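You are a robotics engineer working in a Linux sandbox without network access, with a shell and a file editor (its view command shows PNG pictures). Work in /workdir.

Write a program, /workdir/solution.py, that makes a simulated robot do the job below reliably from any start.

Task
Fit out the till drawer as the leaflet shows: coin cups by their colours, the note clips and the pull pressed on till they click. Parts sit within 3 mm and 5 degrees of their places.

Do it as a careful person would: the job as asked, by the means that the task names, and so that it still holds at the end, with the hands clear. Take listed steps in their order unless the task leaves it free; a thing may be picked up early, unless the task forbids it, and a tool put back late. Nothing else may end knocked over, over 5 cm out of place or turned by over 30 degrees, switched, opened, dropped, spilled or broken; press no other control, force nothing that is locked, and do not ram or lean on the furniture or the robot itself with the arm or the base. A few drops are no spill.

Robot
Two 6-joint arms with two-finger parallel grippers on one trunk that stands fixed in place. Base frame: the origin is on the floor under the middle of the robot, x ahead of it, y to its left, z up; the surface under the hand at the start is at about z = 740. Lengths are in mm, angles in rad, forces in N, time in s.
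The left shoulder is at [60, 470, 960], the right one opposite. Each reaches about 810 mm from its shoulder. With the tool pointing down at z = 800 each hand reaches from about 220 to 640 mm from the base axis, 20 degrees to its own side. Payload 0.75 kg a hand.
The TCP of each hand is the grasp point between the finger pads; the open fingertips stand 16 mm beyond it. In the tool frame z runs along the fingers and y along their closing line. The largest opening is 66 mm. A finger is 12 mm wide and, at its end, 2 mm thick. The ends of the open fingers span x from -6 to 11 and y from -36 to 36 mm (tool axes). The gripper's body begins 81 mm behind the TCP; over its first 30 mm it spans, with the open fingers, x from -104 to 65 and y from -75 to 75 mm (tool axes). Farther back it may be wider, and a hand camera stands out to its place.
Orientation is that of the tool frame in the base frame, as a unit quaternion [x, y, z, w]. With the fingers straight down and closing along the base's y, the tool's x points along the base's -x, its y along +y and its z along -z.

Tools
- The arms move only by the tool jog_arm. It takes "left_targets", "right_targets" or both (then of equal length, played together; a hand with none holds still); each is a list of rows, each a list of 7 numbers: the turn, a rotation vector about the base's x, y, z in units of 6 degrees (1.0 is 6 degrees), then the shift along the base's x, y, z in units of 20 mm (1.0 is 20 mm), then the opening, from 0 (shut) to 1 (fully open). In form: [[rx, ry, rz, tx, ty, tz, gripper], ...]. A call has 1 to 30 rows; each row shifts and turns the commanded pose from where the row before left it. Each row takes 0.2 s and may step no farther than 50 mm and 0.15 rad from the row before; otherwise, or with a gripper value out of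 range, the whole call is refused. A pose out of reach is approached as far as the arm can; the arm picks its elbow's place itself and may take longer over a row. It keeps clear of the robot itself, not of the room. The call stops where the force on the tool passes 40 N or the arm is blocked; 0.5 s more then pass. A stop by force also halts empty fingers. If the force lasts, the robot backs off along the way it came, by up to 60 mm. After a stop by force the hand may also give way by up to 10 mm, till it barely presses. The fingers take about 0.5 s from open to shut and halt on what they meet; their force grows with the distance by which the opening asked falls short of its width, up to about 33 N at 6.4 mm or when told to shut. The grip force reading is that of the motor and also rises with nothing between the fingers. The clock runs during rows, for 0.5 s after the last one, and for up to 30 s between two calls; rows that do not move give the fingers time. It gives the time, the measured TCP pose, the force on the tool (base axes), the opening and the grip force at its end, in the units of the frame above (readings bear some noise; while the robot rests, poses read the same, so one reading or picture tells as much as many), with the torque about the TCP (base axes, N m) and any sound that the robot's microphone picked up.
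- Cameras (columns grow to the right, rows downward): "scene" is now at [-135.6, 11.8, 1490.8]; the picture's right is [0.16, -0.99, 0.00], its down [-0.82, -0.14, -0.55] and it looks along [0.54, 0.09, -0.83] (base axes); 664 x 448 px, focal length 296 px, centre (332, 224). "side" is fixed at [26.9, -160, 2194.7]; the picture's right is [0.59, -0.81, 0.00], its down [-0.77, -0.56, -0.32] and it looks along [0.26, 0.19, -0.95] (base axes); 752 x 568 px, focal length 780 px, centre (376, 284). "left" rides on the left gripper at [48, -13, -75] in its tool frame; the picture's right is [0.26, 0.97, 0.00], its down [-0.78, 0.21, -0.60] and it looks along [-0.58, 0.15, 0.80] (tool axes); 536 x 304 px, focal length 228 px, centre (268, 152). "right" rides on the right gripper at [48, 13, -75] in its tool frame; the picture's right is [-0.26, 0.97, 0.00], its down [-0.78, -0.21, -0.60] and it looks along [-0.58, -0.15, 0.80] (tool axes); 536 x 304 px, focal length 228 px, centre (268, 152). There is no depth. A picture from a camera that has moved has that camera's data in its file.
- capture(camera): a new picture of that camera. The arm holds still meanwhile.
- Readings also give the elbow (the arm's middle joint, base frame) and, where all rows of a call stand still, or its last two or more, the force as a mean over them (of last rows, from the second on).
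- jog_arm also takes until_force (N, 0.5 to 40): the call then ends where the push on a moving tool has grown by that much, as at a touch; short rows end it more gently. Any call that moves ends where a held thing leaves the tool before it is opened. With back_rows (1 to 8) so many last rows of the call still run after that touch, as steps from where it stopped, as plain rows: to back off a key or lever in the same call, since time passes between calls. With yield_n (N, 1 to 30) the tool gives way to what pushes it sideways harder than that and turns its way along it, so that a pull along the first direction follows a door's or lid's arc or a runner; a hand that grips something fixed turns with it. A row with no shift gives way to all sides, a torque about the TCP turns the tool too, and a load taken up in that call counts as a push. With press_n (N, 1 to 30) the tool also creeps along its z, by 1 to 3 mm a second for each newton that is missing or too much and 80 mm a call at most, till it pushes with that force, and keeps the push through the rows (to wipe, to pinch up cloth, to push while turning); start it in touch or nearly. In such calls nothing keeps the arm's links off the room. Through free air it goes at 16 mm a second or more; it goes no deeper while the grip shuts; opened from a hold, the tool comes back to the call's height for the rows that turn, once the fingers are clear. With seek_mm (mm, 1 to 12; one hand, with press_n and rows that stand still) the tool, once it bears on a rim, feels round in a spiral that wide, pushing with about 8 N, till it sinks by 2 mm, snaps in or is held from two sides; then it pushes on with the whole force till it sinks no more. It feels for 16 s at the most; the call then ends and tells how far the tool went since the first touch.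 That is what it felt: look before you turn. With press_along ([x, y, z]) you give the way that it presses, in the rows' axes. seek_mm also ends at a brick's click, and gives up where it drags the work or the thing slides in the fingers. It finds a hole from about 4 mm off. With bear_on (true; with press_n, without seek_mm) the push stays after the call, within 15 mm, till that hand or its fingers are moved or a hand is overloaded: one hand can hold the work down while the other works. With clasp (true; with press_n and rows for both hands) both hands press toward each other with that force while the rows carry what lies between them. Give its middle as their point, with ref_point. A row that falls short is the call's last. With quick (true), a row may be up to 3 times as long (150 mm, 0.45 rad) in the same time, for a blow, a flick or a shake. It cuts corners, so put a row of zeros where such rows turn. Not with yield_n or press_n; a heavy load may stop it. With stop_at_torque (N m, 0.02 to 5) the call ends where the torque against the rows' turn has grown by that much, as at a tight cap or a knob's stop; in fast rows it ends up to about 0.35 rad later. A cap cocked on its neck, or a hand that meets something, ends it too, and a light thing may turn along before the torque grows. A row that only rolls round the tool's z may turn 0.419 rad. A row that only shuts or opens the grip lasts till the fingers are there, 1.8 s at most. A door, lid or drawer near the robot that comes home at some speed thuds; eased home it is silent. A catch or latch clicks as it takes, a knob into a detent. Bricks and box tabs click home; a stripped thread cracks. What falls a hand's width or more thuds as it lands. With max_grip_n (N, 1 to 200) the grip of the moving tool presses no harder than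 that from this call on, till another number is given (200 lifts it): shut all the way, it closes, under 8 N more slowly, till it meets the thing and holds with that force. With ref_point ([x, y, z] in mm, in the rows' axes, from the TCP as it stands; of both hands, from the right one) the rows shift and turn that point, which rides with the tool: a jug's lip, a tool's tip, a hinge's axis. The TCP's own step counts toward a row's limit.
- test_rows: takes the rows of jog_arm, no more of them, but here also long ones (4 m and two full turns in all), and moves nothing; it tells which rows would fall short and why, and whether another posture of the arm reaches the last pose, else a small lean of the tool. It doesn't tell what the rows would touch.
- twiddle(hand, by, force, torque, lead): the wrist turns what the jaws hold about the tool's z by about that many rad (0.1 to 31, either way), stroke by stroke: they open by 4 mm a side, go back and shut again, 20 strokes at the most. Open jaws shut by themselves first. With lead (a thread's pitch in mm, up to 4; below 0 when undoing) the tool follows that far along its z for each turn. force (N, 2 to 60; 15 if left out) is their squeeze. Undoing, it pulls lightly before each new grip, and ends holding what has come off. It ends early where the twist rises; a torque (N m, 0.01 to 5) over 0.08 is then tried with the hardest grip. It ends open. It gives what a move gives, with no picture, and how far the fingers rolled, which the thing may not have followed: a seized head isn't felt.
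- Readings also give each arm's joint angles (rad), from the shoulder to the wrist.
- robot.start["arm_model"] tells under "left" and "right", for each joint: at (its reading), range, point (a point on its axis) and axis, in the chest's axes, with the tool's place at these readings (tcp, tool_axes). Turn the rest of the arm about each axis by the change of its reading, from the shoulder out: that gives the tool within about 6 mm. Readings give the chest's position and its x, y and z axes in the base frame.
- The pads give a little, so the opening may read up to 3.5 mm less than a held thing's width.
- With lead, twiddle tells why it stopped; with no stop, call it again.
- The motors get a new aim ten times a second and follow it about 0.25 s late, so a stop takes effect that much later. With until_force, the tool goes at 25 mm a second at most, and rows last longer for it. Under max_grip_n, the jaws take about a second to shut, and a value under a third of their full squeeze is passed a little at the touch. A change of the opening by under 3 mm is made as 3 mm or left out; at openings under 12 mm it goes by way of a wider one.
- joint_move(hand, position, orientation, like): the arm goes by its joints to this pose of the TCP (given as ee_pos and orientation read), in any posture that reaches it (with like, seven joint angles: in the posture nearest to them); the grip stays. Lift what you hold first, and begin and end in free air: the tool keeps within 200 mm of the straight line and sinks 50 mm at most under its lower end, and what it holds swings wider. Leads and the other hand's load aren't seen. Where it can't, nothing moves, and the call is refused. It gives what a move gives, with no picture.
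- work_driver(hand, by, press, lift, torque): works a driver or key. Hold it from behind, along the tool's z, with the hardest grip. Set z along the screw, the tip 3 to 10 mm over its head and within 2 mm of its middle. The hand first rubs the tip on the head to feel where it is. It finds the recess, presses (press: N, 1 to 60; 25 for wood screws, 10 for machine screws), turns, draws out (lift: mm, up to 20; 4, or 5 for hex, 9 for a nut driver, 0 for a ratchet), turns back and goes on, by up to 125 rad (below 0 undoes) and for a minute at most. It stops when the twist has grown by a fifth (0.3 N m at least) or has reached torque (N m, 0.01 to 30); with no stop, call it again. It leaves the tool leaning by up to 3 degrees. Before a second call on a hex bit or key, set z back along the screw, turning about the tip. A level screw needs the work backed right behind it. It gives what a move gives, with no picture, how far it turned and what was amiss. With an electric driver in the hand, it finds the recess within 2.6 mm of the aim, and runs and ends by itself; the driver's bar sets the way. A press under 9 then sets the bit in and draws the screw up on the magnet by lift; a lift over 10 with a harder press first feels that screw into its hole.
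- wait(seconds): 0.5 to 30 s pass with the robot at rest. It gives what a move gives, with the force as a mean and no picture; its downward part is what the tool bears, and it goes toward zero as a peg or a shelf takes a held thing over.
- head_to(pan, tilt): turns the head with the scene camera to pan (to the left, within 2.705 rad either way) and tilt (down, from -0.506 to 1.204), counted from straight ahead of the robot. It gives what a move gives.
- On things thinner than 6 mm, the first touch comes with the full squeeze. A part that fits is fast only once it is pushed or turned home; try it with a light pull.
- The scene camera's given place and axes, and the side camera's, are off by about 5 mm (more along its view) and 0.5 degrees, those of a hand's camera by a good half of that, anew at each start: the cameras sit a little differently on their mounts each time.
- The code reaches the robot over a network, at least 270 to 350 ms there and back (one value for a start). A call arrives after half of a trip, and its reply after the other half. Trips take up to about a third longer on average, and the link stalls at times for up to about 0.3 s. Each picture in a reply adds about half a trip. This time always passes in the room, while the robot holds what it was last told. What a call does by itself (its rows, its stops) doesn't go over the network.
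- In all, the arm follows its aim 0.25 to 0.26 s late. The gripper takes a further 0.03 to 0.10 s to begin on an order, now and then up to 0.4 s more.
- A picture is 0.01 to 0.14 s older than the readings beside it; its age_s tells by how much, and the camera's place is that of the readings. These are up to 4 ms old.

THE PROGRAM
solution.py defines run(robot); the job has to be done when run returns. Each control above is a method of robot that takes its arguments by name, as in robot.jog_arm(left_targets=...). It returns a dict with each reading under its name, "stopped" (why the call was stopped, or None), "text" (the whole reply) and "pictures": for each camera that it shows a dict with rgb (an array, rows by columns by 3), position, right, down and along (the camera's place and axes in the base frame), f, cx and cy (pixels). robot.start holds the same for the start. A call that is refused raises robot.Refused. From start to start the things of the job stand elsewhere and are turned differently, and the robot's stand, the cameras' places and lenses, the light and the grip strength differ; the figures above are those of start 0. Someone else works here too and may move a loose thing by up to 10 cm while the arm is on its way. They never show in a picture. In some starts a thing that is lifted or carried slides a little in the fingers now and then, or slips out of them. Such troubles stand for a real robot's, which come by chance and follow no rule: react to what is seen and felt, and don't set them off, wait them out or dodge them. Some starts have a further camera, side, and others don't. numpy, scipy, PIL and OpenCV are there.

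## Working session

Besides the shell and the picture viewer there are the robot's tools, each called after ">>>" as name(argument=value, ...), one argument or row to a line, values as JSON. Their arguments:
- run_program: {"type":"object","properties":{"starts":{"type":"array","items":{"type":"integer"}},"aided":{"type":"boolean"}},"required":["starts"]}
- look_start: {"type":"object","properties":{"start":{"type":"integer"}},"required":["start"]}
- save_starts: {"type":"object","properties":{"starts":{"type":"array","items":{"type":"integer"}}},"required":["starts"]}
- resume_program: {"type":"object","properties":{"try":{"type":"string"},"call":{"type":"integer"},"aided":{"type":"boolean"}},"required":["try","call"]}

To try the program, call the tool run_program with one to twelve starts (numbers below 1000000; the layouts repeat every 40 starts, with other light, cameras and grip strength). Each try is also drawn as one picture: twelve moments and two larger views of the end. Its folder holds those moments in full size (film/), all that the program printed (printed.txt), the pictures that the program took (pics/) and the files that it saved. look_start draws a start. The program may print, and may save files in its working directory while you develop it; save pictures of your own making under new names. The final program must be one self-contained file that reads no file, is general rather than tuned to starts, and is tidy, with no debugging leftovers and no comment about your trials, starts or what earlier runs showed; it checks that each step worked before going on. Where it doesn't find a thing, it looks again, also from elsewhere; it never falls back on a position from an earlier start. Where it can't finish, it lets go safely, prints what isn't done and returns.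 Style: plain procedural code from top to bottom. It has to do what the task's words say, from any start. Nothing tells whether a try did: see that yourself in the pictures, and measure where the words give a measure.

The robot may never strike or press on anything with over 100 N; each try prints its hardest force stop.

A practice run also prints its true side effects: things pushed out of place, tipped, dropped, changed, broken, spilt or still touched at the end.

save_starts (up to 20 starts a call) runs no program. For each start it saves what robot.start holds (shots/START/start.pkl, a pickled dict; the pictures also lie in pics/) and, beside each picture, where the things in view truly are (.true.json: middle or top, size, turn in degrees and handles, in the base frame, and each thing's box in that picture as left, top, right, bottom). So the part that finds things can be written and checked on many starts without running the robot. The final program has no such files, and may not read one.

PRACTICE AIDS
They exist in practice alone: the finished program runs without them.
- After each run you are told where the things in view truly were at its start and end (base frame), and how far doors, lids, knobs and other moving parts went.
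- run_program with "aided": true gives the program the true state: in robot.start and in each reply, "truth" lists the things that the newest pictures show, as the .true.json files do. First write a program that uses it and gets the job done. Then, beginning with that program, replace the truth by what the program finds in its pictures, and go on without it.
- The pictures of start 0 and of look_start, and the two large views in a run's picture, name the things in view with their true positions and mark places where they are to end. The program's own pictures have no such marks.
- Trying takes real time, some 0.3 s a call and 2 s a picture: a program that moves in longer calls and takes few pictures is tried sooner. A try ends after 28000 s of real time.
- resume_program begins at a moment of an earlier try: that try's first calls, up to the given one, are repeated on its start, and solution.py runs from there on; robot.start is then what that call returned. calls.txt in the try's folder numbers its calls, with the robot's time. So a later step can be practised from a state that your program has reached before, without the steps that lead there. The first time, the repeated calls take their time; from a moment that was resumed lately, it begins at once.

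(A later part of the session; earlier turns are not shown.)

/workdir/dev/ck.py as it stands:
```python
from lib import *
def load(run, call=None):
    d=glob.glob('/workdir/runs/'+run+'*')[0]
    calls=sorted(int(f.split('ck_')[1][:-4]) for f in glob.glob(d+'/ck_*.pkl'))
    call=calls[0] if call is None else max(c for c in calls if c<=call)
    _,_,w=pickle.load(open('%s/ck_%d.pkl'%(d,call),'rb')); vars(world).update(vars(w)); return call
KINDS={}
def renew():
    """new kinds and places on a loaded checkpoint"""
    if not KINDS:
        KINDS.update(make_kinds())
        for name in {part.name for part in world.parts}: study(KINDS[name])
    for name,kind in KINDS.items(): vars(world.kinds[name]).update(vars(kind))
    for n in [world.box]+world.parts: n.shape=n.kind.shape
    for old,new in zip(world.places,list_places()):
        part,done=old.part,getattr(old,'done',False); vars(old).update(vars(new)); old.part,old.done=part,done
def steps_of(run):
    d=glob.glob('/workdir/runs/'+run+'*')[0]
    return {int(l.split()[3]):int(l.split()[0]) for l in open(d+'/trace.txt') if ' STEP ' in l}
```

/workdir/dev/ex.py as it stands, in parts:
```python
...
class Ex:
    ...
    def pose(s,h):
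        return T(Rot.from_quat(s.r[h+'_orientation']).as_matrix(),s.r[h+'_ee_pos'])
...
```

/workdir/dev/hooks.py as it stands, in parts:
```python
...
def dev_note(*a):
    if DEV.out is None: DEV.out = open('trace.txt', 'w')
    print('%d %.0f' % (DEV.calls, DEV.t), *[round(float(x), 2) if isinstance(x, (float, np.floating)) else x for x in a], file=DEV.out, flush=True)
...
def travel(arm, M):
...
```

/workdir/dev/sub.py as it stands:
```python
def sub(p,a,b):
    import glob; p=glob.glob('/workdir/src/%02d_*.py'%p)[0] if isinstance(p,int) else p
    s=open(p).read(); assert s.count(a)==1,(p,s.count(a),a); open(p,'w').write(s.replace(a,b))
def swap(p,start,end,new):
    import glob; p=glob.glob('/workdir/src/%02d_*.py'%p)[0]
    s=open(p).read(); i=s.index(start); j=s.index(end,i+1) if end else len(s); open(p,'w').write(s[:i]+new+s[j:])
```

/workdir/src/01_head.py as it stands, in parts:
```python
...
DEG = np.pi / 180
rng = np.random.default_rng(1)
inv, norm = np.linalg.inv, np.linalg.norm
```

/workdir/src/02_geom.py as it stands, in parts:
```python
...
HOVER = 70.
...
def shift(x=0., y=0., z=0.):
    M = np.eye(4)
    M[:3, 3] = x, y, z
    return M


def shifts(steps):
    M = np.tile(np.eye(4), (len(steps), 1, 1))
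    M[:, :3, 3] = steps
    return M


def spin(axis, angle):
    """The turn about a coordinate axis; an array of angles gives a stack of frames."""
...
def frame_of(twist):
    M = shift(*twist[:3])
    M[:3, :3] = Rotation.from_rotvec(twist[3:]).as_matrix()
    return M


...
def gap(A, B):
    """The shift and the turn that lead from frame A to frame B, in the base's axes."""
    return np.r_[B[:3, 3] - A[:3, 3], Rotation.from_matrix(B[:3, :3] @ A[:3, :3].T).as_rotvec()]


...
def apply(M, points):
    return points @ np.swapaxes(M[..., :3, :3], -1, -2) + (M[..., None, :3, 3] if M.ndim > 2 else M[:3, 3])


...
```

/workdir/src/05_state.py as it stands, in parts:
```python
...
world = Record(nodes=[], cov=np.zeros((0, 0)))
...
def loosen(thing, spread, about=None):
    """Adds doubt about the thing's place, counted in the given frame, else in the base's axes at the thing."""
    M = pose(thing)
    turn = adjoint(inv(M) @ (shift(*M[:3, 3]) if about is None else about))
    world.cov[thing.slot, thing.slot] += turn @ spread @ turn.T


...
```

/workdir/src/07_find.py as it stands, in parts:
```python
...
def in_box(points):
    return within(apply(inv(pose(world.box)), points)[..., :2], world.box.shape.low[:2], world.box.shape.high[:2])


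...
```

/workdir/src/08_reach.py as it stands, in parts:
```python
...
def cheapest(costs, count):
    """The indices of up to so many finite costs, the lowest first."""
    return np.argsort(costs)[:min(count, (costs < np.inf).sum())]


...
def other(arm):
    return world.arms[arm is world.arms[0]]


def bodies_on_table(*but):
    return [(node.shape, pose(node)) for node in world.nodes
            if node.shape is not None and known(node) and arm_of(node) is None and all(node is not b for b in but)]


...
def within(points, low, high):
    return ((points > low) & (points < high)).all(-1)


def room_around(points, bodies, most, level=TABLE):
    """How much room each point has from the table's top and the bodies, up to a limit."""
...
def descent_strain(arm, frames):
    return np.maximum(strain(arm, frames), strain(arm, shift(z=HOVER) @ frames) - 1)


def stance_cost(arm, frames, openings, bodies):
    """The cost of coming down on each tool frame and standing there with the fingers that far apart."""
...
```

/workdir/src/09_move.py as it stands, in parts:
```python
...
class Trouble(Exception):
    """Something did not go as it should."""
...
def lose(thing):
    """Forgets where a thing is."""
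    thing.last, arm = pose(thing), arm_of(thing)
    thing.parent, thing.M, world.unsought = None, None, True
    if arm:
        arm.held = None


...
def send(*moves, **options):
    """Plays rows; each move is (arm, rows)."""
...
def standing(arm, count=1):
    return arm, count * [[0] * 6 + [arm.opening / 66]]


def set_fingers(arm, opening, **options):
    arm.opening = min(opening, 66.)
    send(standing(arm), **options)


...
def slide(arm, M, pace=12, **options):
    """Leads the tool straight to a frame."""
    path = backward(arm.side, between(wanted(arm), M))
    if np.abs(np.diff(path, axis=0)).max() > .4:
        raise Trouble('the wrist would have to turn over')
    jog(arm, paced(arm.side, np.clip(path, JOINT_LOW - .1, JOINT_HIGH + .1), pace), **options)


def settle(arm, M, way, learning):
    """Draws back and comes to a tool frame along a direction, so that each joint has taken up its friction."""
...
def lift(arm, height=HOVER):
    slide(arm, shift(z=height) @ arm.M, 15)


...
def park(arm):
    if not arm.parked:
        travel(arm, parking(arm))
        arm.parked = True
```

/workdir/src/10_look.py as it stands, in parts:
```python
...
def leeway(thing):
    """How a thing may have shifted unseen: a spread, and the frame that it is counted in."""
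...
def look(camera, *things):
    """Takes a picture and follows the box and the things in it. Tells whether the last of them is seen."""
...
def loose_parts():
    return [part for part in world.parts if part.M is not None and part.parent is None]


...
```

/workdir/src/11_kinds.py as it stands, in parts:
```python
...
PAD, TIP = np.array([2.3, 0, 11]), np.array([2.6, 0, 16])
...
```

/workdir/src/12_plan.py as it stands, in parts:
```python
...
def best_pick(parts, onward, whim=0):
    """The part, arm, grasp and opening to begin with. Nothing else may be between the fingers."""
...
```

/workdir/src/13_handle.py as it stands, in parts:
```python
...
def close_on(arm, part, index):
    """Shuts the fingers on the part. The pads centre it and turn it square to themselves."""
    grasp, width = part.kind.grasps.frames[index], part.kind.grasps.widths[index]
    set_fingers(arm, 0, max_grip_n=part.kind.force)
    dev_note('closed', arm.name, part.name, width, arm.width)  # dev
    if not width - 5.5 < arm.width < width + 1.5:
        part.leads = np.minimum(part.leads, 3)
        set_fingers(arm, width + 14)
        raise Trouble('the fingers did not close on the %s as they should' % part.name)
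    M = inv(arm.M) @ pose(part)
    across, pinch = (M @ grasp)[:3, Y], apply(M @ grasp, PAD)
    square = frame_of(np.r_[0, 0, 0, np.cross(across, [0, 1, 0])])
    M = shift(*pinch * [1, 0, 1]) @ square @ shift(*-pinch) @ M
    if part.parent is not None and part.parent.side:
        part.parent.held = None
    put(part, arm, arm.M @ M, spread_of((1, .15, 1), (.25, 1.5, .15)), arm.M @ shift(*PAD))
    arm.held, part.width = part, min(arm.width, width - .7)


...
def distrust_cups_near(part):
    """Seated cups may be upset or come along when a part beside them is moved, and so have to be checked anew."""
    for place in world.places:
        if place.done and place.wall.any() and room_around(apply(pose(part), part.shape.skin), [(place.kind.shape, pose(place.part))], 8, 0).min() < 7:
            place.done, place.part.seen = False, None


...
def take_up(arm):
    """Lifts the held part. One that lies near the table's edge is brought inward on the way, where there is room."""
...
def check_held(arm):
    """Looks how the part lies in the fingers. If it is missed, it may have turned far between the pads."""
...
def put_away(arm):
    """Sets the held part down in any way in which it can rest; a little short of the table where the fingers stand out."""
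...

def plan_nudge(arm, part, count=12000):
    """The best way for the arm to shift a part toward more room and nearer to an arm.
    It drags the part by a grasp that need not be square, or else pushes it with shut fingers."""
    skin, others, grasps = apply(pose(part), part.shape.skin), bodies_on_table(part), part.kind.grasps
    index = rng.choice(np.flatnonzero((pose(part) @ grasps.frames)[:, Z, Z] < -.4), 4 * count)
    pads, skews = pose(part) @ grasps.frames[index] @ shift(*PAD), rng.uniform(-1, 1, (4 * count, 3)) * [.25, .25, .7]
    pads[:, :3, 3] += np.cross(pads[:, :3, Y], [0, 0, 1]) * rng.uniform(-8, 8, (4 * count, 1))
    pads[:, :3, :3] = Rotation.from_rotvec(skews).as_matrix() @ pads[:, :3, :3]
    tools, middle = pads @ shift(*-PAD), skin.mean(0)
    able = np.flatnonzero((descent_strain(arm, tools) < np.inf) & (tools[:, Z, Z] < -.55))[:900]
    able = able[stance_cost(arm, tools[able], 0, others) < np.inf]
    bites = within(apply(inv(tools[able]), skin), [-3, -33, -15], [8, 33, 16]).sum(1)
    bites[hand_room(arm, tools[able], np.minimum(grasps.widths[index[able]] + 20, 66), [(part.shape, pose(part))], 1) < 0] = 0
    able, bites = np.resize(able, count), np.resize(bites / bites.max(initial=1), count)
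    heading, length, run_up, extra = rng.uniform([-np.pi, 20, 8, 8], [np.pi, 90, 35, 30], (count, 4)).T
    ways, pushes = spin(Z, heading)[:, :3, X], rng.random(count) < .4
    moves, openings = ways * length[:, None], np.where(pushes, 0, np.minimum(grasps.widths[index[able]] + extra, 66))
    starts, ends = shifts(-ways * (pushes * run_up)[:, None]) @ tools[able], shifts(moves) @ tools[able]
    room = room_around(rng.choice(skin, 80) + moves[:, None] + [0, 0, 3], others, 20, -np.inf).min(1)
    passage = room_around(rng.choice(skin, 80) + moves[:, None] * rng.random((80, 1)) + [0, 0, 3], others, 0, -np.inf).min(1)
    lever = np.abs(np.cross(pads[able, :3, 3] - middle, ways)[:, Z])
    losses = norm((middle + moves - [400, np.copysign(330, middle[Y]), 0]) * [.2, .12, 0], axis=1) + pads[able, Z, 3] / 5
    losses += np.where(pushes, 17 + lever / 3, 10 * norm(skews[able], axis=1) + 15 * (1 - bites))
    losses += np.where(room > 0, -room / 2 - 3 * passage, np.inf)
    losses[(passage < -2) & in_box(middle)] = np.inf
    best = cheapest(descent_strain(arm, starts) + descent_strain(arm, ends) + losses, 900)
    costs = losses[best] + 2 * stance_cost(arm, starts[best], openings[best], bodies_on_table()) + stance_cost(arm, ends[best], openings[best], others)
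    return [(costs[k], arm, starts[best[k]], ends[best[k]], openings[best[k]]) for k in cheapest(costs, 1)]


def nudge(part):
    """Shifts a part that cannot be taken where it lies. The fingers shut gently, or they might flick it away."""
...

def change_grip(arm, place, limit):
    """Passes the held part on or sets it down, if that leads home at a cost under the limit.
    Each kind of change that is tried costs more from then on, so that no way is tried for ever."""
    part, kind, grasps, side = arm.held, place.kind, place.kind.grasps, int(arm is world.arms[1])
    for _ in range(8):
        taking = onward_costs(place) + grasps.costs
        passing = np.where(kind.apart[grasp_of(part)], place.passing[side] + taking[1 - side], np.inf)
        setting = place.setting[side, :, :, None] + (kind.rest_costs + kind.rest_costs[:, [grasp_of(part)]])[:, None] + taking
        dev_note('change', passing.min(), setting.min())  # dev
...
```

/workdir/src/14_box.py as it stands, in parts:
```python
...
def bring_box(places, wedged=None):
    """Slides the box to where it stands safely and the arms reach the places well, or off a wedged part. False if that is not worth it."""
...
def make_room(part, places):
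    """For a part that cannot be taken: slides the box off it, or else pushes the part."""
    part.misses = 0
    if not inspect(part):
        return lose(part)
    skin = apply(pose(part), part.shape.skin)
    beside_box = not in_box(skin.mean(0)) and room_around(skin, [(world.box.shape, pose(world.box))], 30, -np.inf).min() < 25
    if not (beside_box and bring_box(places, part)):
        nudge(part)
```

```bash
cd /workdir/dev && grep -n "def add_thing" -A6 ../src/*.py | cut -c1-200; python3 - <<'E'
from sub import *
swap(13,"def plan_nudge","def change_grip",'''def skewed_grasps(arm, part, count=48000):
    """Tool frames in reach that are near the listed grasps of a resting part; the indices of these, and the angles from them."""
    grasps = pose(part) @ part.kind.grasps.frames
    index = rng.choice(np.flatnonzero(grasps[:, Z, Z] < -.4), count)
    pads, skews = grasps[index] @ shift(*PAD), rng.uniform(-1, 1, (count, 3)) * [.25, .25, .7]
    pads[:, :3, 3] += np.cross(pads[:, :3, Y], [0, 0, 1]) * rng.uniform(-8, 8, (count, 1))
    pads[:, :3, :3] = Rotation.from_rotvec(skews).as_matrix() @ pads[:, :3, :3]
    tools = pads @ shift(*-PAD)
    able = np.flatnonzero((descent_strain(arm, tools) < np.inf) & (tools[:, Z, Z] < -.55))[:900]
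    able = able[stance_cost(arm, tools[able], 0, bodies_on_table(part)) < np.inf]
    return tools[able], index[able], norm(skews[able], axis=1)


def plan_askew(arm, part):
    """The arm's best grasps on a part that need not be square. The more of it lies between the pads, the better."""
    tools, index, skews = skewed_grasps(arm, part)
    bites = within(apply(inv(tools) @ pose(part), part.shape.skin), [-3, -33, -15], [8, 33, 16]).sum(1)
    choices = []
    for extra in (10, 20, 30):
        openings = np.minimum(part.kind.grasps.widths[index] + extra, 66)
        costs = stance_cost(arm, tools, openings, bodies_on_table()) + skews * part.shape.radius / 5 + 60 / (bites + .1)
        choices += [(costs[k], arm, tools[k], index[k], openings[k]) for k in cheapest(costs, 1) if bites[k] > 2]
    return choices


def plan_push(arm, part, count=6000):
    """The best way for the arm to push a part with shut fingers, toward more room and nearer to an arm."""
    skin, others, tools = apply(pose(part), part.shape.skin), bodies_on_table(part), skewed_grasps(arm, part)[0]
    if len(tools) == 0:
        return []
    tools, middle = rng.choice(tools, count), skin.mean(0)
    heading, length, run_up = rng.uniform([-np.pi, 20, 8], [np.pi, 90, 35], (count, 3)).T
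    ways = spin(Z, heading)[:, :3, X]
    moves = ways * length[:, None]
    starts, ends = shifts(-ways * run_up[:, None]) @ tools, shifts(moves) @ tools
    room = room_around(rng.choice(skin, 80) + moves[:, None] + [0, 0, 3], others, 20, -np.inf).min(1)
    passage = room_around(rng.choice(skin, 80) + moves[:, None] * rng.random((80, 1)) + [0, 0, 3], others, 0, -np.inf).min(1)
    pads = apply(tools, PAD[None])[:, 0]
    losses = norm((middle + moves - [400, np.copysign(330, middle[Y]), 0]) * [.2, .12, 0], axis=1) + pads[:, Z] / 5
    losses += np.abs(np.cross(pads - middle, ways)[:, Z]) / 3 + np.where(room > 0, -room / 2 - 3 * passage, np.inf)
    losses[(passage < -2) & in_box(middle)] = np.inf
    best = cheapest(descent_strain(arm, starts) + descent_strain(arm, ends) + losses, 900)
    costs = losses[best] + 2 * stance_cost(arm, starts[best], 0, bodies_on_table()) + stance_cost(arm, ends[best], 0, others)
    return [(costs[k], arm, starts[best[k]], ends[best[k]]) for k in cheapest(costs, 1)]


def come_down(arm, part, M, opening):
    """Brings the fingers down to a tool frame at a resting part, with a look on the way."""
    park(other(arm))
    arm.opening, spot = opening, inv(pose(part)) @ M
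    travel(arm, shift(z=HOVER) @ M)
    look(arm.camera, part)
    if norm(gap(M, pose(part) @ spot) * [1, 1, 1, 30, 30, 30]) > 12:
        raise Trouble('the %s is not where it was' % part.name)
    slide(arm, shift(z=25) @ pose(part) @ spot)
    settle(arm, shift(z=18) @ pose(part) @ spot, -np.eye(3)[Z], 1)
    distrust_cups_near(part)
    slide(arm, pose(part) @ spot, 5, learning=0)


def take_askew(part):
    """Takes a part that allows no square grasp, and sets it down where it does. False if there is no way to.
    The fingers shut gently at first, so that they turn the part and do not flick it away."""
    choices = [choice for arm in world.arms * 3 for choice in plan_askew(arm, part)]
    if not choices:
        return False
    _, arm, M, index, opening = min(choices, key=lambda choice: choice[0])
    dev_note('MARK', 'ASKEW', _, opening, apply(inv(pose(part)) @ M, PAD))  # dev
    come_down(arm, part, M, opening)
    try:
        set_fingers(arm, 0, max_grip_n=5)
        send(standing(arm, 8))
        dev_note('nudge grip', arm.width)  # dev
        if abs(arm.width - part.kind.grasps.widths[index]) > 4:
            raise Trouble('the %s did not turn square to the fingers' % part.name)
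        close_on(arm, part, index)
    except Trouble:
        lose(part)
        set_fingers(arm, opening, max_grip_n=part.kind.force)
        raise
    loosen(part, *leeway(part))
    take_up(arm)
    check_held(arm)
    put_away(arm)
    return True


def push_aside(part):
    """Shifts a part that cannot be taken where it lies."""
    choices = [choice for arm in world.arms for choice in plan_push(arm, part)]
    if not choices:
        lose(part)
        raise Trouble('the %s can be neither taken nor shifted' % part.name)
    _, arm, start, end = min(choices, key=lambda choice: choice[0])
    dev_note('MARK', 'NUDGE', gap(start, end)[:3].round())  # dev
    come_down(arm, part, start, 0)
    lose(part)
    slide(arm, end, 5, learning=0)
    lift(arm)


''')
sub(13,"""    square = frame_of(np.r_[0, 0, 0, np.cross(across, [0, 1, 0])])
""","""    square = frame_of(np.r_[0, 0, 0, Rotation.align_vectors([[0, 1, 0]], [across])[0].as_rotvec()])
""")
sub(14,'''    """For a part that cannot be taken: slides the box off it, or else pushes the part."""
    part.misses = 0
''','''    """For a part that cannot be taken: slides the box off it, or else takes it askew. Failing that, and each third time, pushes it."""
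    part.misses, part.rescues = 0, part.rescues + 1
''')
sub(14,'''    if not (beside_box and bring_box(places, part)):
        nudge(part)
''','''    if not (beside_box and bring_box(places, part) or part.rescues % 3 and take_askew(part)):
        push_aside(part)
''')
E
grep -n "misses=" ../src/*.py; grep -n "nudge" ../src/*.py; grep -n "def apply" -A4 ../src/02_geom.py
```

```text
../src/11_kinds.py:110:def add_thing(kind):
../src/11_kinds.py-111-    return add_node(kind.name, None, None, spread_of(0, 0), kind.shape, kind=kind, seen=None, last=None,
../src/11_kinds.py-112-                    misses=0, inspected=False, leads=np.zeros(0))
../src/11_kinds.py:112:                    misses=0, inspected=False, leads=np.zeros(0))
../src/13_handle.py:240:        dev_note('nudge grip', arm.width)  # dev
52:def apply(M, points):
53-    return points @ np.swapaxes(M[..., :3, :3], -1, -2) + (M[..., None, :3, 3] if M.ndim > 2 else M[:3, 3])
54-
55-
56-def unit(v):
```

```bash
cd /workdir/dev && sed -i 's/misses=0, inspected=False/misses=0, rescues=0, inspected=False/' ../src/11_kinds.py && cat > u6.py <<'E'
from ck import *
from multiprocessing import Pool
def dev_note(*a): pass
def job(a):
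    call,x,y=a; load('058_start233',call); part=max([p for p in loose_parts() if p.name=='note clip'],key=lambda p:pose(p)[0,3]); M0=part.M.copy(); out=[]
    for yaw in (27,62,100,160,-60,-15):
        part.M=shift(x,y)@spin(Z,(yaw-27)*DEG)@shift(*-M0[:2,3])@M0
        if room_around(apply(part.M,part.shape.skin)+[0,0,1],bodies_on_table(part),3,-np.inf).min()<-1: out.append('%d:  x  '%yaw); continue
        try: best_pick([part],np.tile(part.kind.rest_costs.min(0),(2,1))); out.append('%d: pick'%yaw); continue
        except Trouble: pass
        t=time.time(); c=[c for arm in world.arms*3 for c in plan_askew(arm,part)]
        if c:
            b=min(c,key=lambda c:c[0]); out.append('%d: A%d c%.0f w%.0f %s %.0fs'%(yaw,len(c),b[0],part.kind.grasps.widths[b[3]],apply(inv(part.M)@b[2],PAD)[1:].round(),time.time()-t))
        else:
            c=[c for arm in world.arms for c in plan_push(arm,part)]
            out.append('%d: %s'%(yaw,'push%s'%gap(c[0][2],c[0][3])[:2].round() if c else 'NONE'))
    return '%s %s'%(a,' | '.join(out))
with Pool(os.cpu_count()) as p: print('\n'.join(p.map(job,[(c,x,y) for c in (1040,63) for x,y in [(734,210),(740,242),(757,203),(760,300),(780,250)]])))
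E
nproc; time python3 u6.py
```

```text
2
multiprocessing.pool.RemoteTraceback: 
"""
Traceback (most recent call last):
  File "/workdir/dev/u6.py", line 9, in job
    try: best_pick([part],np.tile(part.kind.rest_costs.min(0),(2,1))); out.append('%d: pick'%yaw); continue
         ~~~~~~~~~^^^^^^^^^^^^^^^^^^^^^^^^^^^^^^^^^^^^^^^^^^^^^^^^^^^
  File "/workdir/src/12_plan.py", line 83, in best_pick
    dev_note('pick cost', cost, [c.name for c in choice[:2]], choice[2:])  # dev
    ^^^^^^^^
NameError: name 'dev_note' is not defined
"""

The above exception was the direct cause of the following exception:

Traceback (most recent call last):
  File "/workdir/dev/u6.py", line 18, in <module>
    with Pool(os.cpu_count()) as p: print('\n'.join(p.map(job,[(c,x,y) for c in (1040,63) for x,y in [(734,210),(740,242),(757,203),(760,300),(780,250)]])))
                                                    ~~~~~^^^^^^^^^^^^^^^^^^^^^^^^^^^^^^^^^^^^^^^^^^^^^^^^^^^^^^^^^^^^^^^^^^^^^^^^^^^^^^^^^^^^^^^^^^^^^^^^^
NameError: name 'dev_note' is not defined

real	0m0.449s
user	0m0.348s
sys	0m0.095s
```

```bash
cd /workdir && cmp solution.py dev/final_v1.py && echo same && wc -l src/*.py && cat src/13_handle.py
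```

```text
same
    20 src/01_head.py
    93 src/02_geom.py
   112 src/03_solid.py
    89 src/04_shapes.py
   124 src/05_state.py
   170 src/06_edges.py
   260 src/07_find.py
   113 src/08_reach.py
   213 src/09_move.py
   348 src/10_look.py
   112 src/11_kinds.py
   126 src/12_plan.py
   299 src/13_handle.py
   199 src/14_box.py
   398 src/15_seat.py
   175 src/16_job.py
  2851 total
# ---------------------------------------------------------------- taking, passing and setting down

def grasp_of(part):
    """The index of the listed grasp that is nearest to the way in which the part is held."""
    probes = np.array([PAD, PAD + [20, 0, 0], PAD - [0, 0, 30]])
    return norm(apply(part.kind.grasps.frames, probes) - apply(inv(part.M), probes), axis=2).sum(1).argmin()


def close_on(arm, part, index):
    """Shuts the fingers on the part. The pads centre it and turn it square to themselves."""
    grasp, width = part.kind.grasps.frames[index], part.kind.grasps.widths[index]
    set_fingers(arm, 0, max_grip_n=part.kind.force)
    dev_note('closed', arm.name, part.name, width, arm.width)  # dev
    if not width - 5.5 < arm.width < width + 1.5:
        part.leads = np.minimum(part.leads, 3)
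        set_fingers(arm, width + 14)
        raise Trouble('the fingers did not close on the %s as they should' % part.name)
    M = inv(arm.M) @ pose(part)
    across, pinch = (M @ grasp)[:3, Y], apply(M @ grasp, PAD)
    square = frame_of(np.r_[0, 0, 0, Rotation.align_vectors([[0, 1, 0]], [across])[0].as_rotvec()])
    M = shift(*pinch * [1, 0, 1]) @ square @ shift(*-pinch) @ M
    if part.parent is not None and part.parent.side:
        part.parent.held = None
    put(part, arm, arm.M @ M, spread_of((1, .15, 1), (.25, 1.5, .15)), arm.M @ shift(*PAD))
    arm.held, part.width = part, min(arm.width, width - .7)


def let_go(arm, extra=10):
    """Opens the fingers; the part stays where it is."""
    part, arm.held = arm.held, None
    put(part, None, pose(part), spread_of((1.5, 1.5, 1), (1, 1, 1.5)))
    set_fingers(arm, part.width + 1 + extra)


def distrust_cups_near(part):
    """Seated cups may be upset or come along when a part beside them is moved, and so have to be checked anew."""
    for place in world.places:
        if place.done and place.wall.any() and room_around(apply(pose(part), part.shape.skin), [(place.kind.shape, pose(place.part))], 8, 0).min() < 7:
            place.done, place.part.seen = False, None


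def take(part, arm, index, extra):
    """Comes down on a part that rests, and grips it."""
    grasp, width = part.kind.grasps.frames[index], part.kind.grasps.widths[index]
    park(other(arm))
    arm.opening, expected = 66., pose(part)
    travel(arm, shift(z=HOVER) @ expected @ grasp)
    loosen(part, part.kind.leeway / 16)
    seen, inspected, part.inspected = look(arm.camera, part), part.inspected, False
    if not (inspected if seen is None else seen) or certainty(part) < 3:
        part.inspected = inspect(part) or seen
        if not part.inspected:
            lose(part)
            raise Trouble('the %s is not where it was' % part.name)
        part.leads = part.leads + 1
        return False
    if np.abs(apply(pose(part), part.shape.corners) - apply(expected, part.shape.corners)).max() > 12:
        return False
    arm.opening, across = min(width + extra, 66), (pose(part) @ grasp)[:3, Y]
    up = unit([0, 0, 1] - across[Z] * across)
    slide(arm, shift(*30 * up) @ pose(part) @ grasp, 15)
    if look(arm.camera, part) is False:
        lift(arm, 40)
        return False
    part.misses += 1
    distrust_cups_near(part)
    slide(arm, shift(*14 * up) @ pose(part) @ grasp, 10)
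    if norm(gap(arm.M, shift(*14 * up) @ pose(part) @ grasp)[:3]) > 2:
        settle(arm, shift(*14 * up) @ pose(part) @ grasp, -up, 1)
    slide(arm, pose(part) @ grasp, 5)
    try:
        if norm(gap(arm.M, pose(part) @ grasp)[:3]) > 4:
            raise Trouble('the fingers met something on the way to the %s' % part.name)
        close_on(arm, part, index)
    except Trouble:
        lift(arm)
        loosen(part, *leeway(part))
        raise
    part.misses = 0
    return True


def take_up(arm):
    """Lifts the held part. One that lies near the table's edge is brought inward on the way, where there is room."""
    spot = pose(arm.held)[:3, 3]
    outward = world.table[(world.table @ [*spot[:2], 1]).argmax(), :2]
    top = shift(*-outward * np.clip(100 - over_table(spot), 0, 70), HOVER) @ arm.M
    for bend in (shift(z=straight) @ arm.M for straight in (14, 48, HOVER)):
        frames = np.vstack([between(wanted(arm), bend, 6), between(bend, top, 8)])
        path = backward(arm.side, frames)
        if strain(arm, frames[6:]).max() < np.inf and arm_room(arm, path[7:], 6).min() > 5 and np.abs(np.diff(path, axis=0)).max() < .4:
            return jog(arm, paced(arm.side, path, 15))
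    lift(arm)


def check_held(arm):
    """Looks how the part lies in the fingers. If it is missed, it may have turned far between the pads."""
    part, pads = arm.held, shift(*PAD)
    loosen(part, spread_of((1.5, 0, 1.5), (0, 1.5, 0)), arm.M @ pads)
    if look(arm.camera, part) is False:
        turned = arm.M @ pads @ spin(Y, np.linspace(-2, 2, 27)) @ inv(pads) @ part.M
        score, M = max((judge(arm.camera, part, M) for M in turned), key=lambda find: find[0])
        if score > part.kind.sure:
            put(part, arm, M, spread_of(2, 2))
            part.seen = follow(arm.camera, part)
    return part.seen


def pass_on(giver, index, M):
    """The other hand takes the part by the given grasp, with the giver's tool at frame M."""
    taker, part = other(giver), giver.held
    grasp, width = part.kind.grasps.frames[index], part.kind.grasps.widths[index]
    park(taker)
    travel(giver, M)
    check_held(giver)
    taker.opening = min(width + 20, 66)
    travel(taker, pose(part) @ grasp @ shift(z=-55))
    look(taker.camera, part)
    slide(taker, pose(part) @ grasp @ shift(z=-25))
    look(taker.camera, part)
    slide(taker, pose(part) @ grasp @ shift(z=-7), 8)
    slide(taker, pose(part) @ grasp, 5)
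    given = part.width
    try:
        close_on(taker, part, index)
    except Trouble:
        slide(taker, taker.M @ shift(z=-55))
        raise
    set_fingers(giver, given + 16)
    slide(giver, giver.M @ shift(z=-55))
    park(giver)


def set_down(arm, M):
    """Sets the held part down so that it rests at frame M."""
    part = arm.held
    park(other(arm))
    box_was = pose(world.box)
    travel(arm, shift(z=HOVER) @ M @ inv(part.M))
    check_held(arm)
    if in_box(M[:3, 3]):
        M = pose(world.box) @ inv(box_was) @ M
    slide(arm, shift(z=8) @ M @ inv(part.M))
    slide(arm, shift(z=-1.5) @ M @ inv(part.M), 4, learning=0)
    let_go(arm)
    lift(arm)


def put_away(arm):
    """Sets the held part down in any way in which it can rest; a little short of the table where the fingers stand out."""
    part = arm.held
    holds, keep_off = [(arm, inv(part.M), part.width)], [(world.box_room, pose(world.box))]
    for rise in (0, 4, 8, 20):
        for rest in [part.kind.rests[k] for k in np.argsort(part.kind.rest_costs[:, grasp_of(part)])] + part.kind.landings:
            M = free_spot(part, shift(z=rise) @ rest, holds, keep_off)
            if M is not None:
                set_down(arm, M)
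                return put(part, None, shift(z=-rise) @ M, part.kind.leeway / 4)
    raise Trouble('no free spot for the %s' % part.name)


def empty_hands():
    for arm in world.arms:
        if arm.held:
            put_away(arm)


def skewed_grasps(arm, part, count=48000):
    """Tool frames in reach that are near the listed grasps of a resting part; the indices of these, and the angles from them."""
    grasps = pose(part) @ part.kind.grasps.frames
    index = rng.choice(np.flatnonzero(grasps[:, Z, Z] < -.4), count)
    pads, skews = grasps[index] @ shift(*PAD), rng.uniform(-1, 1, (count, 3)) * [.25, .25, .7]
    pads[:, :3, 3] += np.cross(pads[:, :3, Y], [0, 0, 1]) * rng.uniform(-8, 8, (count, 1))
    pads[:, :3, :3] = Rotation.from_rotvec(skews).as_matrix() @ pads[:, :3, :3]
    tools = pads @ shift(*-PAD)
    able = np.flatnonzero((descent_strain(arm, tools) < np.inf) & (tools[:, Z, Z] < -.55))[:900]
    able = able[stance_cost(arm, tools[able], 0, bodies_on_table(part)) < np.inf]
    return tools[able], index[able], norm(skews[able], axis=1)


def plan_askew(arm, part):
    """The arm's best grasps on a part that need not be square. The more of it lies between the pads, the better."""
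    tools, index, skews = skewed_grasps(arm, part)
    bites = within(apply(inv(tools) @ pose(part), part.shape.skin), [-3, -33, -15], [8, 33, 16]).sum(1)
    choices = []
    for extra in (10, 20, 30):
        openings = np.minimum(part.kind.grasps.widths[index] + extra, 66)
        costs = stance_cost(arm, tools, openings, bodies_on_table()) + skews * part.shape.radius / 5 + 60 / (bites + .1)
        choices += [(costs[k], arm, tools[k], index[k], openings[k]) for k in cheapest(costs, 1) if bites[k] > 2]
    return choices


def plan_push(arm, part, count=6000):
    """The best way for the arm to push a part with shut fingers, toward more room and nearer to an arm."""
    skin, others, tools = apply(pose(part), part.shape.skin), bodies_on_table(part), skewed_grasps(arm, part)[0]
    if len(tools) == 0:
        return []
    tools, middle = rng.choice(tools, count), skin.mean(0)
    heading, length, run_up = rng.uniform([-np.pi, 20, 8], [np.pi, 90, 35], (count, 3)).T
    ways = spin(Z, heading)[:, :3, X]
    moves = ways * length[:, None]
    starts, ends = shifts(-ways * run_up[:, None]) @ tools, shifts(moves) @ tools
    room = room_around(rng.choice(skin, 80) + moves[:, None] + [0, 0, 3], others, 20, -np.inf).min(1)
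    passage = room_around(rng.choice(skin, 80) + moves[:, None] * rng.random((80, 1)) + [0, 0, 3], others, 0, -np.inf).min(1)
    pads = apply(tools, PAD[None])[:, 0]
    losses = norm((middle + moves - [400, np.copysign(330, middle[Y]), 0]) * [.2, .12, 0], axis=1) + pads[:, Z] / 5
    losses += np.abs(np.cross(pads - middle, ways)[:, Z]) / 3 + np.where(room > 0, -room / 2 - 3 * passage, np.inf)
    losses[(passage < -2) & in_box(middle)] = np.inf
    best = cheapest(descent_strain(arm, starts) + descent_strain(arm, ends) + losses, 900)
    costs = losses[best] + 2 * stance_cost(arm, starts[best], 0, bodies_on_table()) + stance_cost(arm, ends[best], 0, others)
    return [(costs[k], arm, starts[best[k]], ends[best[k]]) for k in cheapest(costs, 1)]


def come_down(arm, part, M, opening):
    """Brings the fingers down to a tool frame at a resting part, with a look on the way."""
    park(other(arm))
    arm.opening, spot = opening, inv(pose(part)) @ M
    travel(arm, shift(z=HOVER) @ M)
    look(arm.camera, part)
    if norm(gap(M, pose(part) @ spot) * [1, 1, 1, 30, 30, 30]) > 12:
        raise Trouble('the %s is not where it was' % part.name)
    slide(arm, shift(z=25) @ pose(part) @ spot)
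    settle(arm, shift(z=18) @ pose(part) @ spot, -np.eye(3)[Z], 1)
    distrust_cups_near(part)
    slide(arm, pose(part) @ spot, 5, learning=0)


def take_askew(part):
    """Takes a part that allows no square grasp, and sets it down where it does. False if there is no way to.
    The fingers shut gently at first, so that they turn the part and do not flick it away."""
    choices = [choice for arm in world.arms * 3 for choice in plan_askew(arm, part)]
    if not choices:
        return False
    _, arm, M, index, opening = min(choices, key=lambda choice: choice[0])
    dev_note('MARK', 'ASKEW', _, opening, apply(inv(pose(part)) @ M, PAD))  # dev
    come_down(arm, part, M, opening)
    try:
        set_fingers(arm, 0, max_grip_n=5)
        send(standing(arm, 8))
        dev_note('nudge grip', arm.width)  # dev
        if abs(arm.width - part.kind.grasps.widths[index]) > 4:
            raise Trouble('the %s did not turn square to the fingers' % part.name)
        close_on(arm, part, index)
    except Trouble:
        lose(part)
        set_fingers(arm, opening, max_grip_n=part.kind.force)
        raise
    loosen(part, *leeway(part))
    take_up(arm)
    check_held(arm)
    put_away(arm)
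    return True


def push_aside(part):
    """Shifts a part that cannot be taken where it lies."""
    choices = [choice for arm in world.arms for choice in plan_push(arm, part)]
    if not choices:
        lose(part)
        raise Trouble('the %s can be neither taken nor shifted' % part.name)
    _, arm, start, end = min(choices, key=lambda choice: choice[0])
    dev_note('MARK', 'NUDGE', gap(start, end)[:3].round())  # dev
    come_down(arm, part, start, 0)
    lose(part)
    slide(arm, end, 5, learning=0)
    lift(arm)


def change_grip(arm, place, limit):
    """Passes the held part on or sets it down, if that leads home at a cost under the limit.
    Each kind of change that is tried costs more from then on, so that no way is tried for ever."""
    part, kind, grasps, side = arm.held, place.kind, place.kind.grasps, int(arm is world.arms[1])
    for _ in range(8):
        taking = onward_costs(place) + grasps.costs
        passing = np.where(kind.apart[grasp_of(part)], place.passing[side] + taking[1 - side], np.inf)
        setting = place.setting[side, :, :, None] + (kind.rest_costs + kind.rest_costs[:, [grasp_of(part)]])[:, None] + taking
        dev_note('change', passing.min(), setting.min())  # dev
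        if min(passing.min(), setting.min()) >= limit:
            break
        if passing.min() < setting.min():
            for index in cheapest(passing, 10):
                place.passing[side] += .5
                M = meeting(arm, grasps.frames[index], grasps.widths[index])
                if M is not None:
                    try:
                        pass_on(arm, index, M)
                    except Trouble:
                        place.passing[side] += 4
                        raise
                    return True
        else:
            rest, taker, _ = np.unravel_index(setting.argmin(), setting.shape)
            for index in cheapest(setting[rest, taker], 5):
                place.setting[side, rest, taker] += 2
                M = free_spot(part, kind.rests[rest], [(arm, inv(part.M), part.width), (world.arms[taker], grasps.frames[index], grasps.widths[index])])
                if M is not None:
                    set_down(arm, M)
                    return True
    return False
```

```bash
cd /workdir && cat src/14_box.py && cat dev/u6.py && cat dev/build.py
```

```text
# ---------------------------------------------------------------- sliding the box within reach

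def check_box():
    """Where the last picture has missed the box, the head's camera decides whether it is gone."""
    box, first = world.box, world.box.quality
    if known(box) and box.seen is False and not look(world.scene, box) and max(first, box.quality) < .35:
        lose(box)
        raise Trouble('the box is not where it was')


def see_box(camera, *things):
    """Like look, for a picture that must show the box."""
    loosen(world.box, spread_of((.3, .3, 0), (0, 0, .06)))
    seen = look(camera, *things)
    check_box()
    return seen


def roomy(arm, frames, openings, place):
    """Some of the tool frames, counted from the box, that have room when the parts before the place are in."""
    bodies = [(world.box.shape, np.eye(4))] + [(earlier.kind.shape, earlier.M) for earlier in world.places[:place.number]]
    down = frames[:, Z, Z] < -.45
    frames = frames[down][hand_room(arm, frames[down], np.resize(openings, len(frames))[down], bodies, 3, 0) > .5]
    return frames[rng.permutation(len(frames))[:60]]


def clear_of_leaflet(frames):
    """At which tool frames the hand stays in front of the leaflet's plane."""
    leaflet = world.fixtures[0]
    plane = np.array([0, -.838, .545, 0]) @ inv(pose(leaflet)) @ frames if known(leaflet) else np.array([0, 0, 0, np.inf])
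    return (plane[..., :3] @ HAND_CORNERS.T).min(-1) + plane[..., 3] > 10


def reach_costs(spots, place, passing=PASSING):
    """How awkward a place is for the arms, with the box at each of the frames. The table must be under the place."""
    def least(arm, frames, openings, run_up=0):
        frames = roomy(arm, frames, openings, place)
        strains = np.max([descent_strain(arm, spots[:, None] @ shift(y=-back) @ frames) for back in {0, run_up}], 0)
        return strains.min(1, initial=HOPELESS, where=clear_of_leaflet(spots[:, None] @ frames))

    kind, firm = place.kind, place.kind.grasps.costs < 2
    grasps = np.vstack([shift(y=-1.5 * place.way[Y]) @ place.M @ turn @ kind.grasps.frames[firm] for turn in kind.alike])
    sides = [np.sign(pose(part)[Y, 3]) for part in loose_parts() if part.kind is kind and abs(pose(part)[Y, 3]) > 170]
    costs = np.array([least(arm, grasps, kind.grasps.widths[firm] + 4, RUN_UP * place.way[Y])
                      + passing * np.mean(np.array(sides or [0]) == -arm.side) for arm in world.arms])
    if place.way[Y]:
        costs += [least(other(arm), back_wall_grasps()[0], 26) for arm in world.arms]
    support = over_table(apply(spots @ place.M, kind.shape.corners.reshape(-1, 3))).min(1)
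    return costs.min(0) + np.clip(5 - support, 0, 20)


def box_paths(goals):
    return np.array([between(pose(world.box), goal, 6) for goal in goals])


def best_spot(places, wedged=None):
    """The frame to which the box is best slid for the places, and off a wedged part, with the parts that are in the way; or None."""
    start, count, first = pose(world.box), 9000, places[:1]
    goals = start @ spin(Z, rng.uniform(-.4, .4, count))
    goals[:, :2, 3] += rng.normal(size=(count, 2)) * rng.uniform(20, 170, (count, 1))
    corners, rim = apply(goals, RIM), np.vstack([np.linspace(a, b, 14) for a, b in zip(RIM, np.roll(RIM, 1, 0))])
    on_table = (over_table(corners) > (-45 if any(place.kind.snaps for place in first) else 10)) & (corners[..., X] > PLATFORM + 55)
    goals = goals[on_table.all(1) & (norm(goals[:, :2, 3] - [400, 0], axis=1) < 260)][:2500]
    for place in first:
        goals = goals[np.argsort(reach_costs(goals, place) >= HOPELESS, kind='stable')]
    goals = np.concatenate([[start], goals[:500]])
    swept = apply(box_paths(goals), rim)
    costs = norm(goals[:, :3, 3] - start[:3, 3], axis=1) / 100 + 6 * (np.arange(len(goals)) > 0)
    costs += np.maximum(15 - over_table(apply(goals, RIM)).min(1), 0) / 5
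    blocked = []
    for thing in [fixture for fixture in world.fixtures if known(fixture)] + loose_parts():
        M = pose(thing)
        outline = ConvexHull(apply(M, thing.shape.corners.reshape(-1, 3))[:, :2]).equations
        room = (swept[..., :2] @ outline[:, :2].T + outline[:, 2]).max(3).min(2)
        blocks = (room.min(1) < min(room[0, 0] - 2, 14)) & ~in_box(M[:3, 3])
        costs += np.where(blocks, np.inf if thing.kind.grasps is None or thing.shape.radius > 100 or thing is wedged else 7, 0)
        costs += 3 * np.maximum(55 - room[:, -1], 0) * (thing is wedged)
        blocked.append((thing, blocks))
    able = np.flatnonzero(costs < np.inf)
    costs[able] += sum(reach_costs(goals[able], place) * (1 if n else 3) for n, place in enumerate(places))
    for place in first:
        costs[0] += 100 * (onward_costs(place).min() == np.inf)
        costs[1:] += 15 * max(place.box_tries - 1, 0) * rng.random(len(goals) - 1)
    best = costs.argmin()
    dev_note('box cost', costs[0], costs[best], goals[best][:2, 3], gap(start, goals[best])[5] / DEG, [t.name for t, b in blocked if b[best]])  # dev
    return (goals[best], [thing for thing, blocks in blocked if blocks[best]]) if best else None


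def grip_box(arm, grasp, width):
    arm.opening = 66.
    travel(arm, shift(z=HOVER) @ pose(world.box) @ grasp)
    see_box(arm.camera)
    arm.opening = width + 14
    slide(arm, shift(z=25) @ pose(world.box) @ grasp, 15)
    slide(arm, pose(world.box) @ grasp, 7)
    set_fingers(arm, 0, max_grip_n=200)
    loosen(world.box, spread_of((2, 2, 0), (0, 0, .7)))
    dev_note('box grip', arm.name, width, arm.width)  # dev
    if not width - 5.5 < arm.width < width + 7:
        raise Trouble('the fingers did not close on the box as they should')


def release_box(arms):
    for arm in arms:
        arm.opening = arm.width + 16
    if arms:
        send(*map(standing, arms))
    for arm in arms:
        lift(arm)


def box_grips(goal):
    """Which hands take the box by which grasps, to slide it to a frame: both, if they can."""
    grasps, (left, right) = world.box.kind.grasps, world.arms
    frames = pose(world.box) @ grasps.frames
    around = bodies_on_table(world.box, *(place.part for place in world.places))
    costs = [stance_cost(arm, frames, grasps.widths + 14, bodies_on_table()) + grasps.costs
             + stance_cost(arm, goal @ grasps.frames, grasps.widths + 16, around) for arm in world.arms]
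    span = cdist(frames[:, :3, 3], frames[:, :3, 3])
    pairs = np.where(span > 170, costs[0][:, None] + costs[1] - span / 60, np.inf)
    for i, j in zip(*np.unravel_index(cheapest(pairs.ravel(), 40), pairs.shape)):
        imagine(left, frames[i])
        left.sweep = [(0, 0, HOVER)]
        room = arm_room(right, backward(right.side, np.array([frames[j], shift(z=HOVER) @ frames[j]])), 20, bodies_of(left))
        imagine(left)
        left.sweep = ()
        if room.min() > 15:
            return [(left, i), (right, j)]
    side, index = np.unravel_index(np.argmin(costs), np.shape(costs))
    if costs[side][index] == np.inf:
        raise Trouble('the box cannot be gripped')
    return [(world.arms[side], index)]


def slide_box(goal):
    grips = box_grips(goal)
    arms = [arm for arm, _ in grips]
    for arm in world.arms:
        park(arm)
    for arm, index in grips:
        grip_box(arm, world.box.kind.grasps.frames[index], world.box.kind.grasps.widths[index])
    start = pose(world.box)
    path = between(start, goal, 4 + int(np.abs(apply(goal, RIM) - apply(start, RIM)).max() / 12))[1:]
    holds = [inv(start) @ wanted(arm) for arm in arms]
    try:
        send(*[(arm, rows_along(arm, backward(arm.side, path @ hold))) for arm, hold in zip(arms, holds)])
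    finally:
        moved = np.mean([gap(start, arm.M @ inv(hold)) for arm, hold in zip(arms, holds)], 0)
        put(world.box, None, shift(*moved[:2]) @ start @ spin(Z, moved[5]), world.box.kind.leeway)
        release_box(arms)
    see_box(arms[-1].camera)
    dev_note('slid', gap(pose(world.box), goal) * [1, 1, 1, 57, 57, 57])  # dev


def move_aside(part, keep_off):
    """Sets a part down elsewhere."""
    unusual = np.arange(len(part.kind.rests))[:, None] >= part.kind.usual
    onward = np.tile((part.kind.rest_costs + 10 * unusual).min(0), (2, 1))
    for _ in range(5):
        _, arm, index, extra = best_pick([part], onward)
        hold = arm, part.kind.grasps.frames[index], part.kind.grasps.widths[index]
        spots = (free_spot(part, rest, [hold], keep_off) for rest, cost in zip(part.kind.rests, part.kind.rest_costs[:, index]) if cost < np.inf)
        M = next((M for M in spots if M is not None), None)
        if M is None:
            onward[int(arm is world.arms[1])] = np.inf
        elif take(part, arm, index, extra):
            take_up(arm)
            return set_down(arm, M)
    raise Trouble('the %s cannot be moved aside' % part.name)


def bring_box(places, wedged=None):
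    """Slides the box to where it stands safely and the arms reach the places well, or off a wedged part. False if that is not worth it."""
    empty_hands()
    take_stock()
    for n in range(1 if wedged else 3):
        find_lost()
        spot = best_spot(places, wedged)
        if spot is None:
            return n > 0
        goal, parts = spot
        for part in parts:
            if part.misses > 2:
                make_room(part, places)
                raise Trouble('the %s is in the way of the box' % part.name)
            move_aside(part, [(world.box_room, M) for M in box_paths([goal])[0]])
        slide_box(goal)
    return True


def make_room(part, places):
    """For a part that cannot be taken: slides the box off it, or else takes it askew. Failing that, and each third time, pushes it."""
    part.misses, part.rescues = 0, part.rescues + 1
    if not inspect(part):
        return lose(part)
    skin = apply(pose(part), part.shape.skin)
    beside_box = not in_box(skin.mean(0)) and room_around(skin, [(world.box.shape, pose(world.box))], 30, -np.inf).min() < 25
    if not (beside_box and bring_box(places, part) or part.rescues % 3 and take_askew(part)):
        push_aside(part)
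from ck import *
from multiprocessing import Pool
def dev_note(*a): pass
def job(a):
    call,x,y=a; load('058_start233',call); part=max([p for p in loose_parts() if p.name=='note clip'],key=lambda p:pose(p)[0,3]); M0=part.M.copy(); out=[]
    for yaw in (27,62,100,160,-60,-15):
        part.M=shift(x,y)@spin(Z,(yaw-27)*DEG)@shift(*-M0[:2,3])@M0
        if room_around(apply(part.M,part.shape.skin)+[0,0,1],bodies_on_table(part),3,-np.inf).min()<-1: out.append('%d:  x  '%yaw); continue
        try: best_pick([part],np.tile(part.kind.rest_costs.min(0),(2,1))); out.append('%d: pick'%yaw); continue
        except Trouble: pass
        t=time.time(); c=[c for arm in world.arms*3 for c in plan_askew(arm,part)]
        if c:
            b=min(c,key=lambda c:c[0]); out.append('%d: A%d c%.0f w%.0f %s %.0fs'%(yaw,len(c),b[0],part.kind.grasps.widths[b[3]],apply(inv(part.M)@b[2],PAD)[1:].round(),time.time()-t))
        else:
            c=[c for arm in world.arms for c in plan_push(arm,part)]
            out.append('%d: %s'%(yaw,'push%s'%gap(c[0][2],c[0][3])[:2].round() if c else 'NONE'))
    return '%s %s'%(a,' | '.join(out))
with Pool(os.cpu_count()) as p: print('\n'.join(p.map(job,[(c,x,y) for c in (1040,63) for x,y in [(734,210),(740,242),(757,203),(760,300),(780,250)]])))
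import glob,sys,re,json
src='\n\n'.join(open(f).read() for f in sorted(glob.glob('/workdir/src/[0-9]*.py')))
if 'final' in sys.argv:
    src='\n'.join(l for l in src.split('\n') if not l.endswith('# dev'))
else:
    src="import os; os.environ['OMP_NUM_THREADS']=os.environ['OPENBLAS_NUM_THREADS']='1'\n"+src+'\n\n'+open('/workdir/dev/hooks.py').read()
    json.dump(json.loads(sys.argv[1]) if len(sys.argv)>1 else {},open('/workdir/dev/cfg.json','w'))
open('/workdir/solution.py','w').write(src); compile(src,'s','exec'); print(src.count('\n'),'lines')
```

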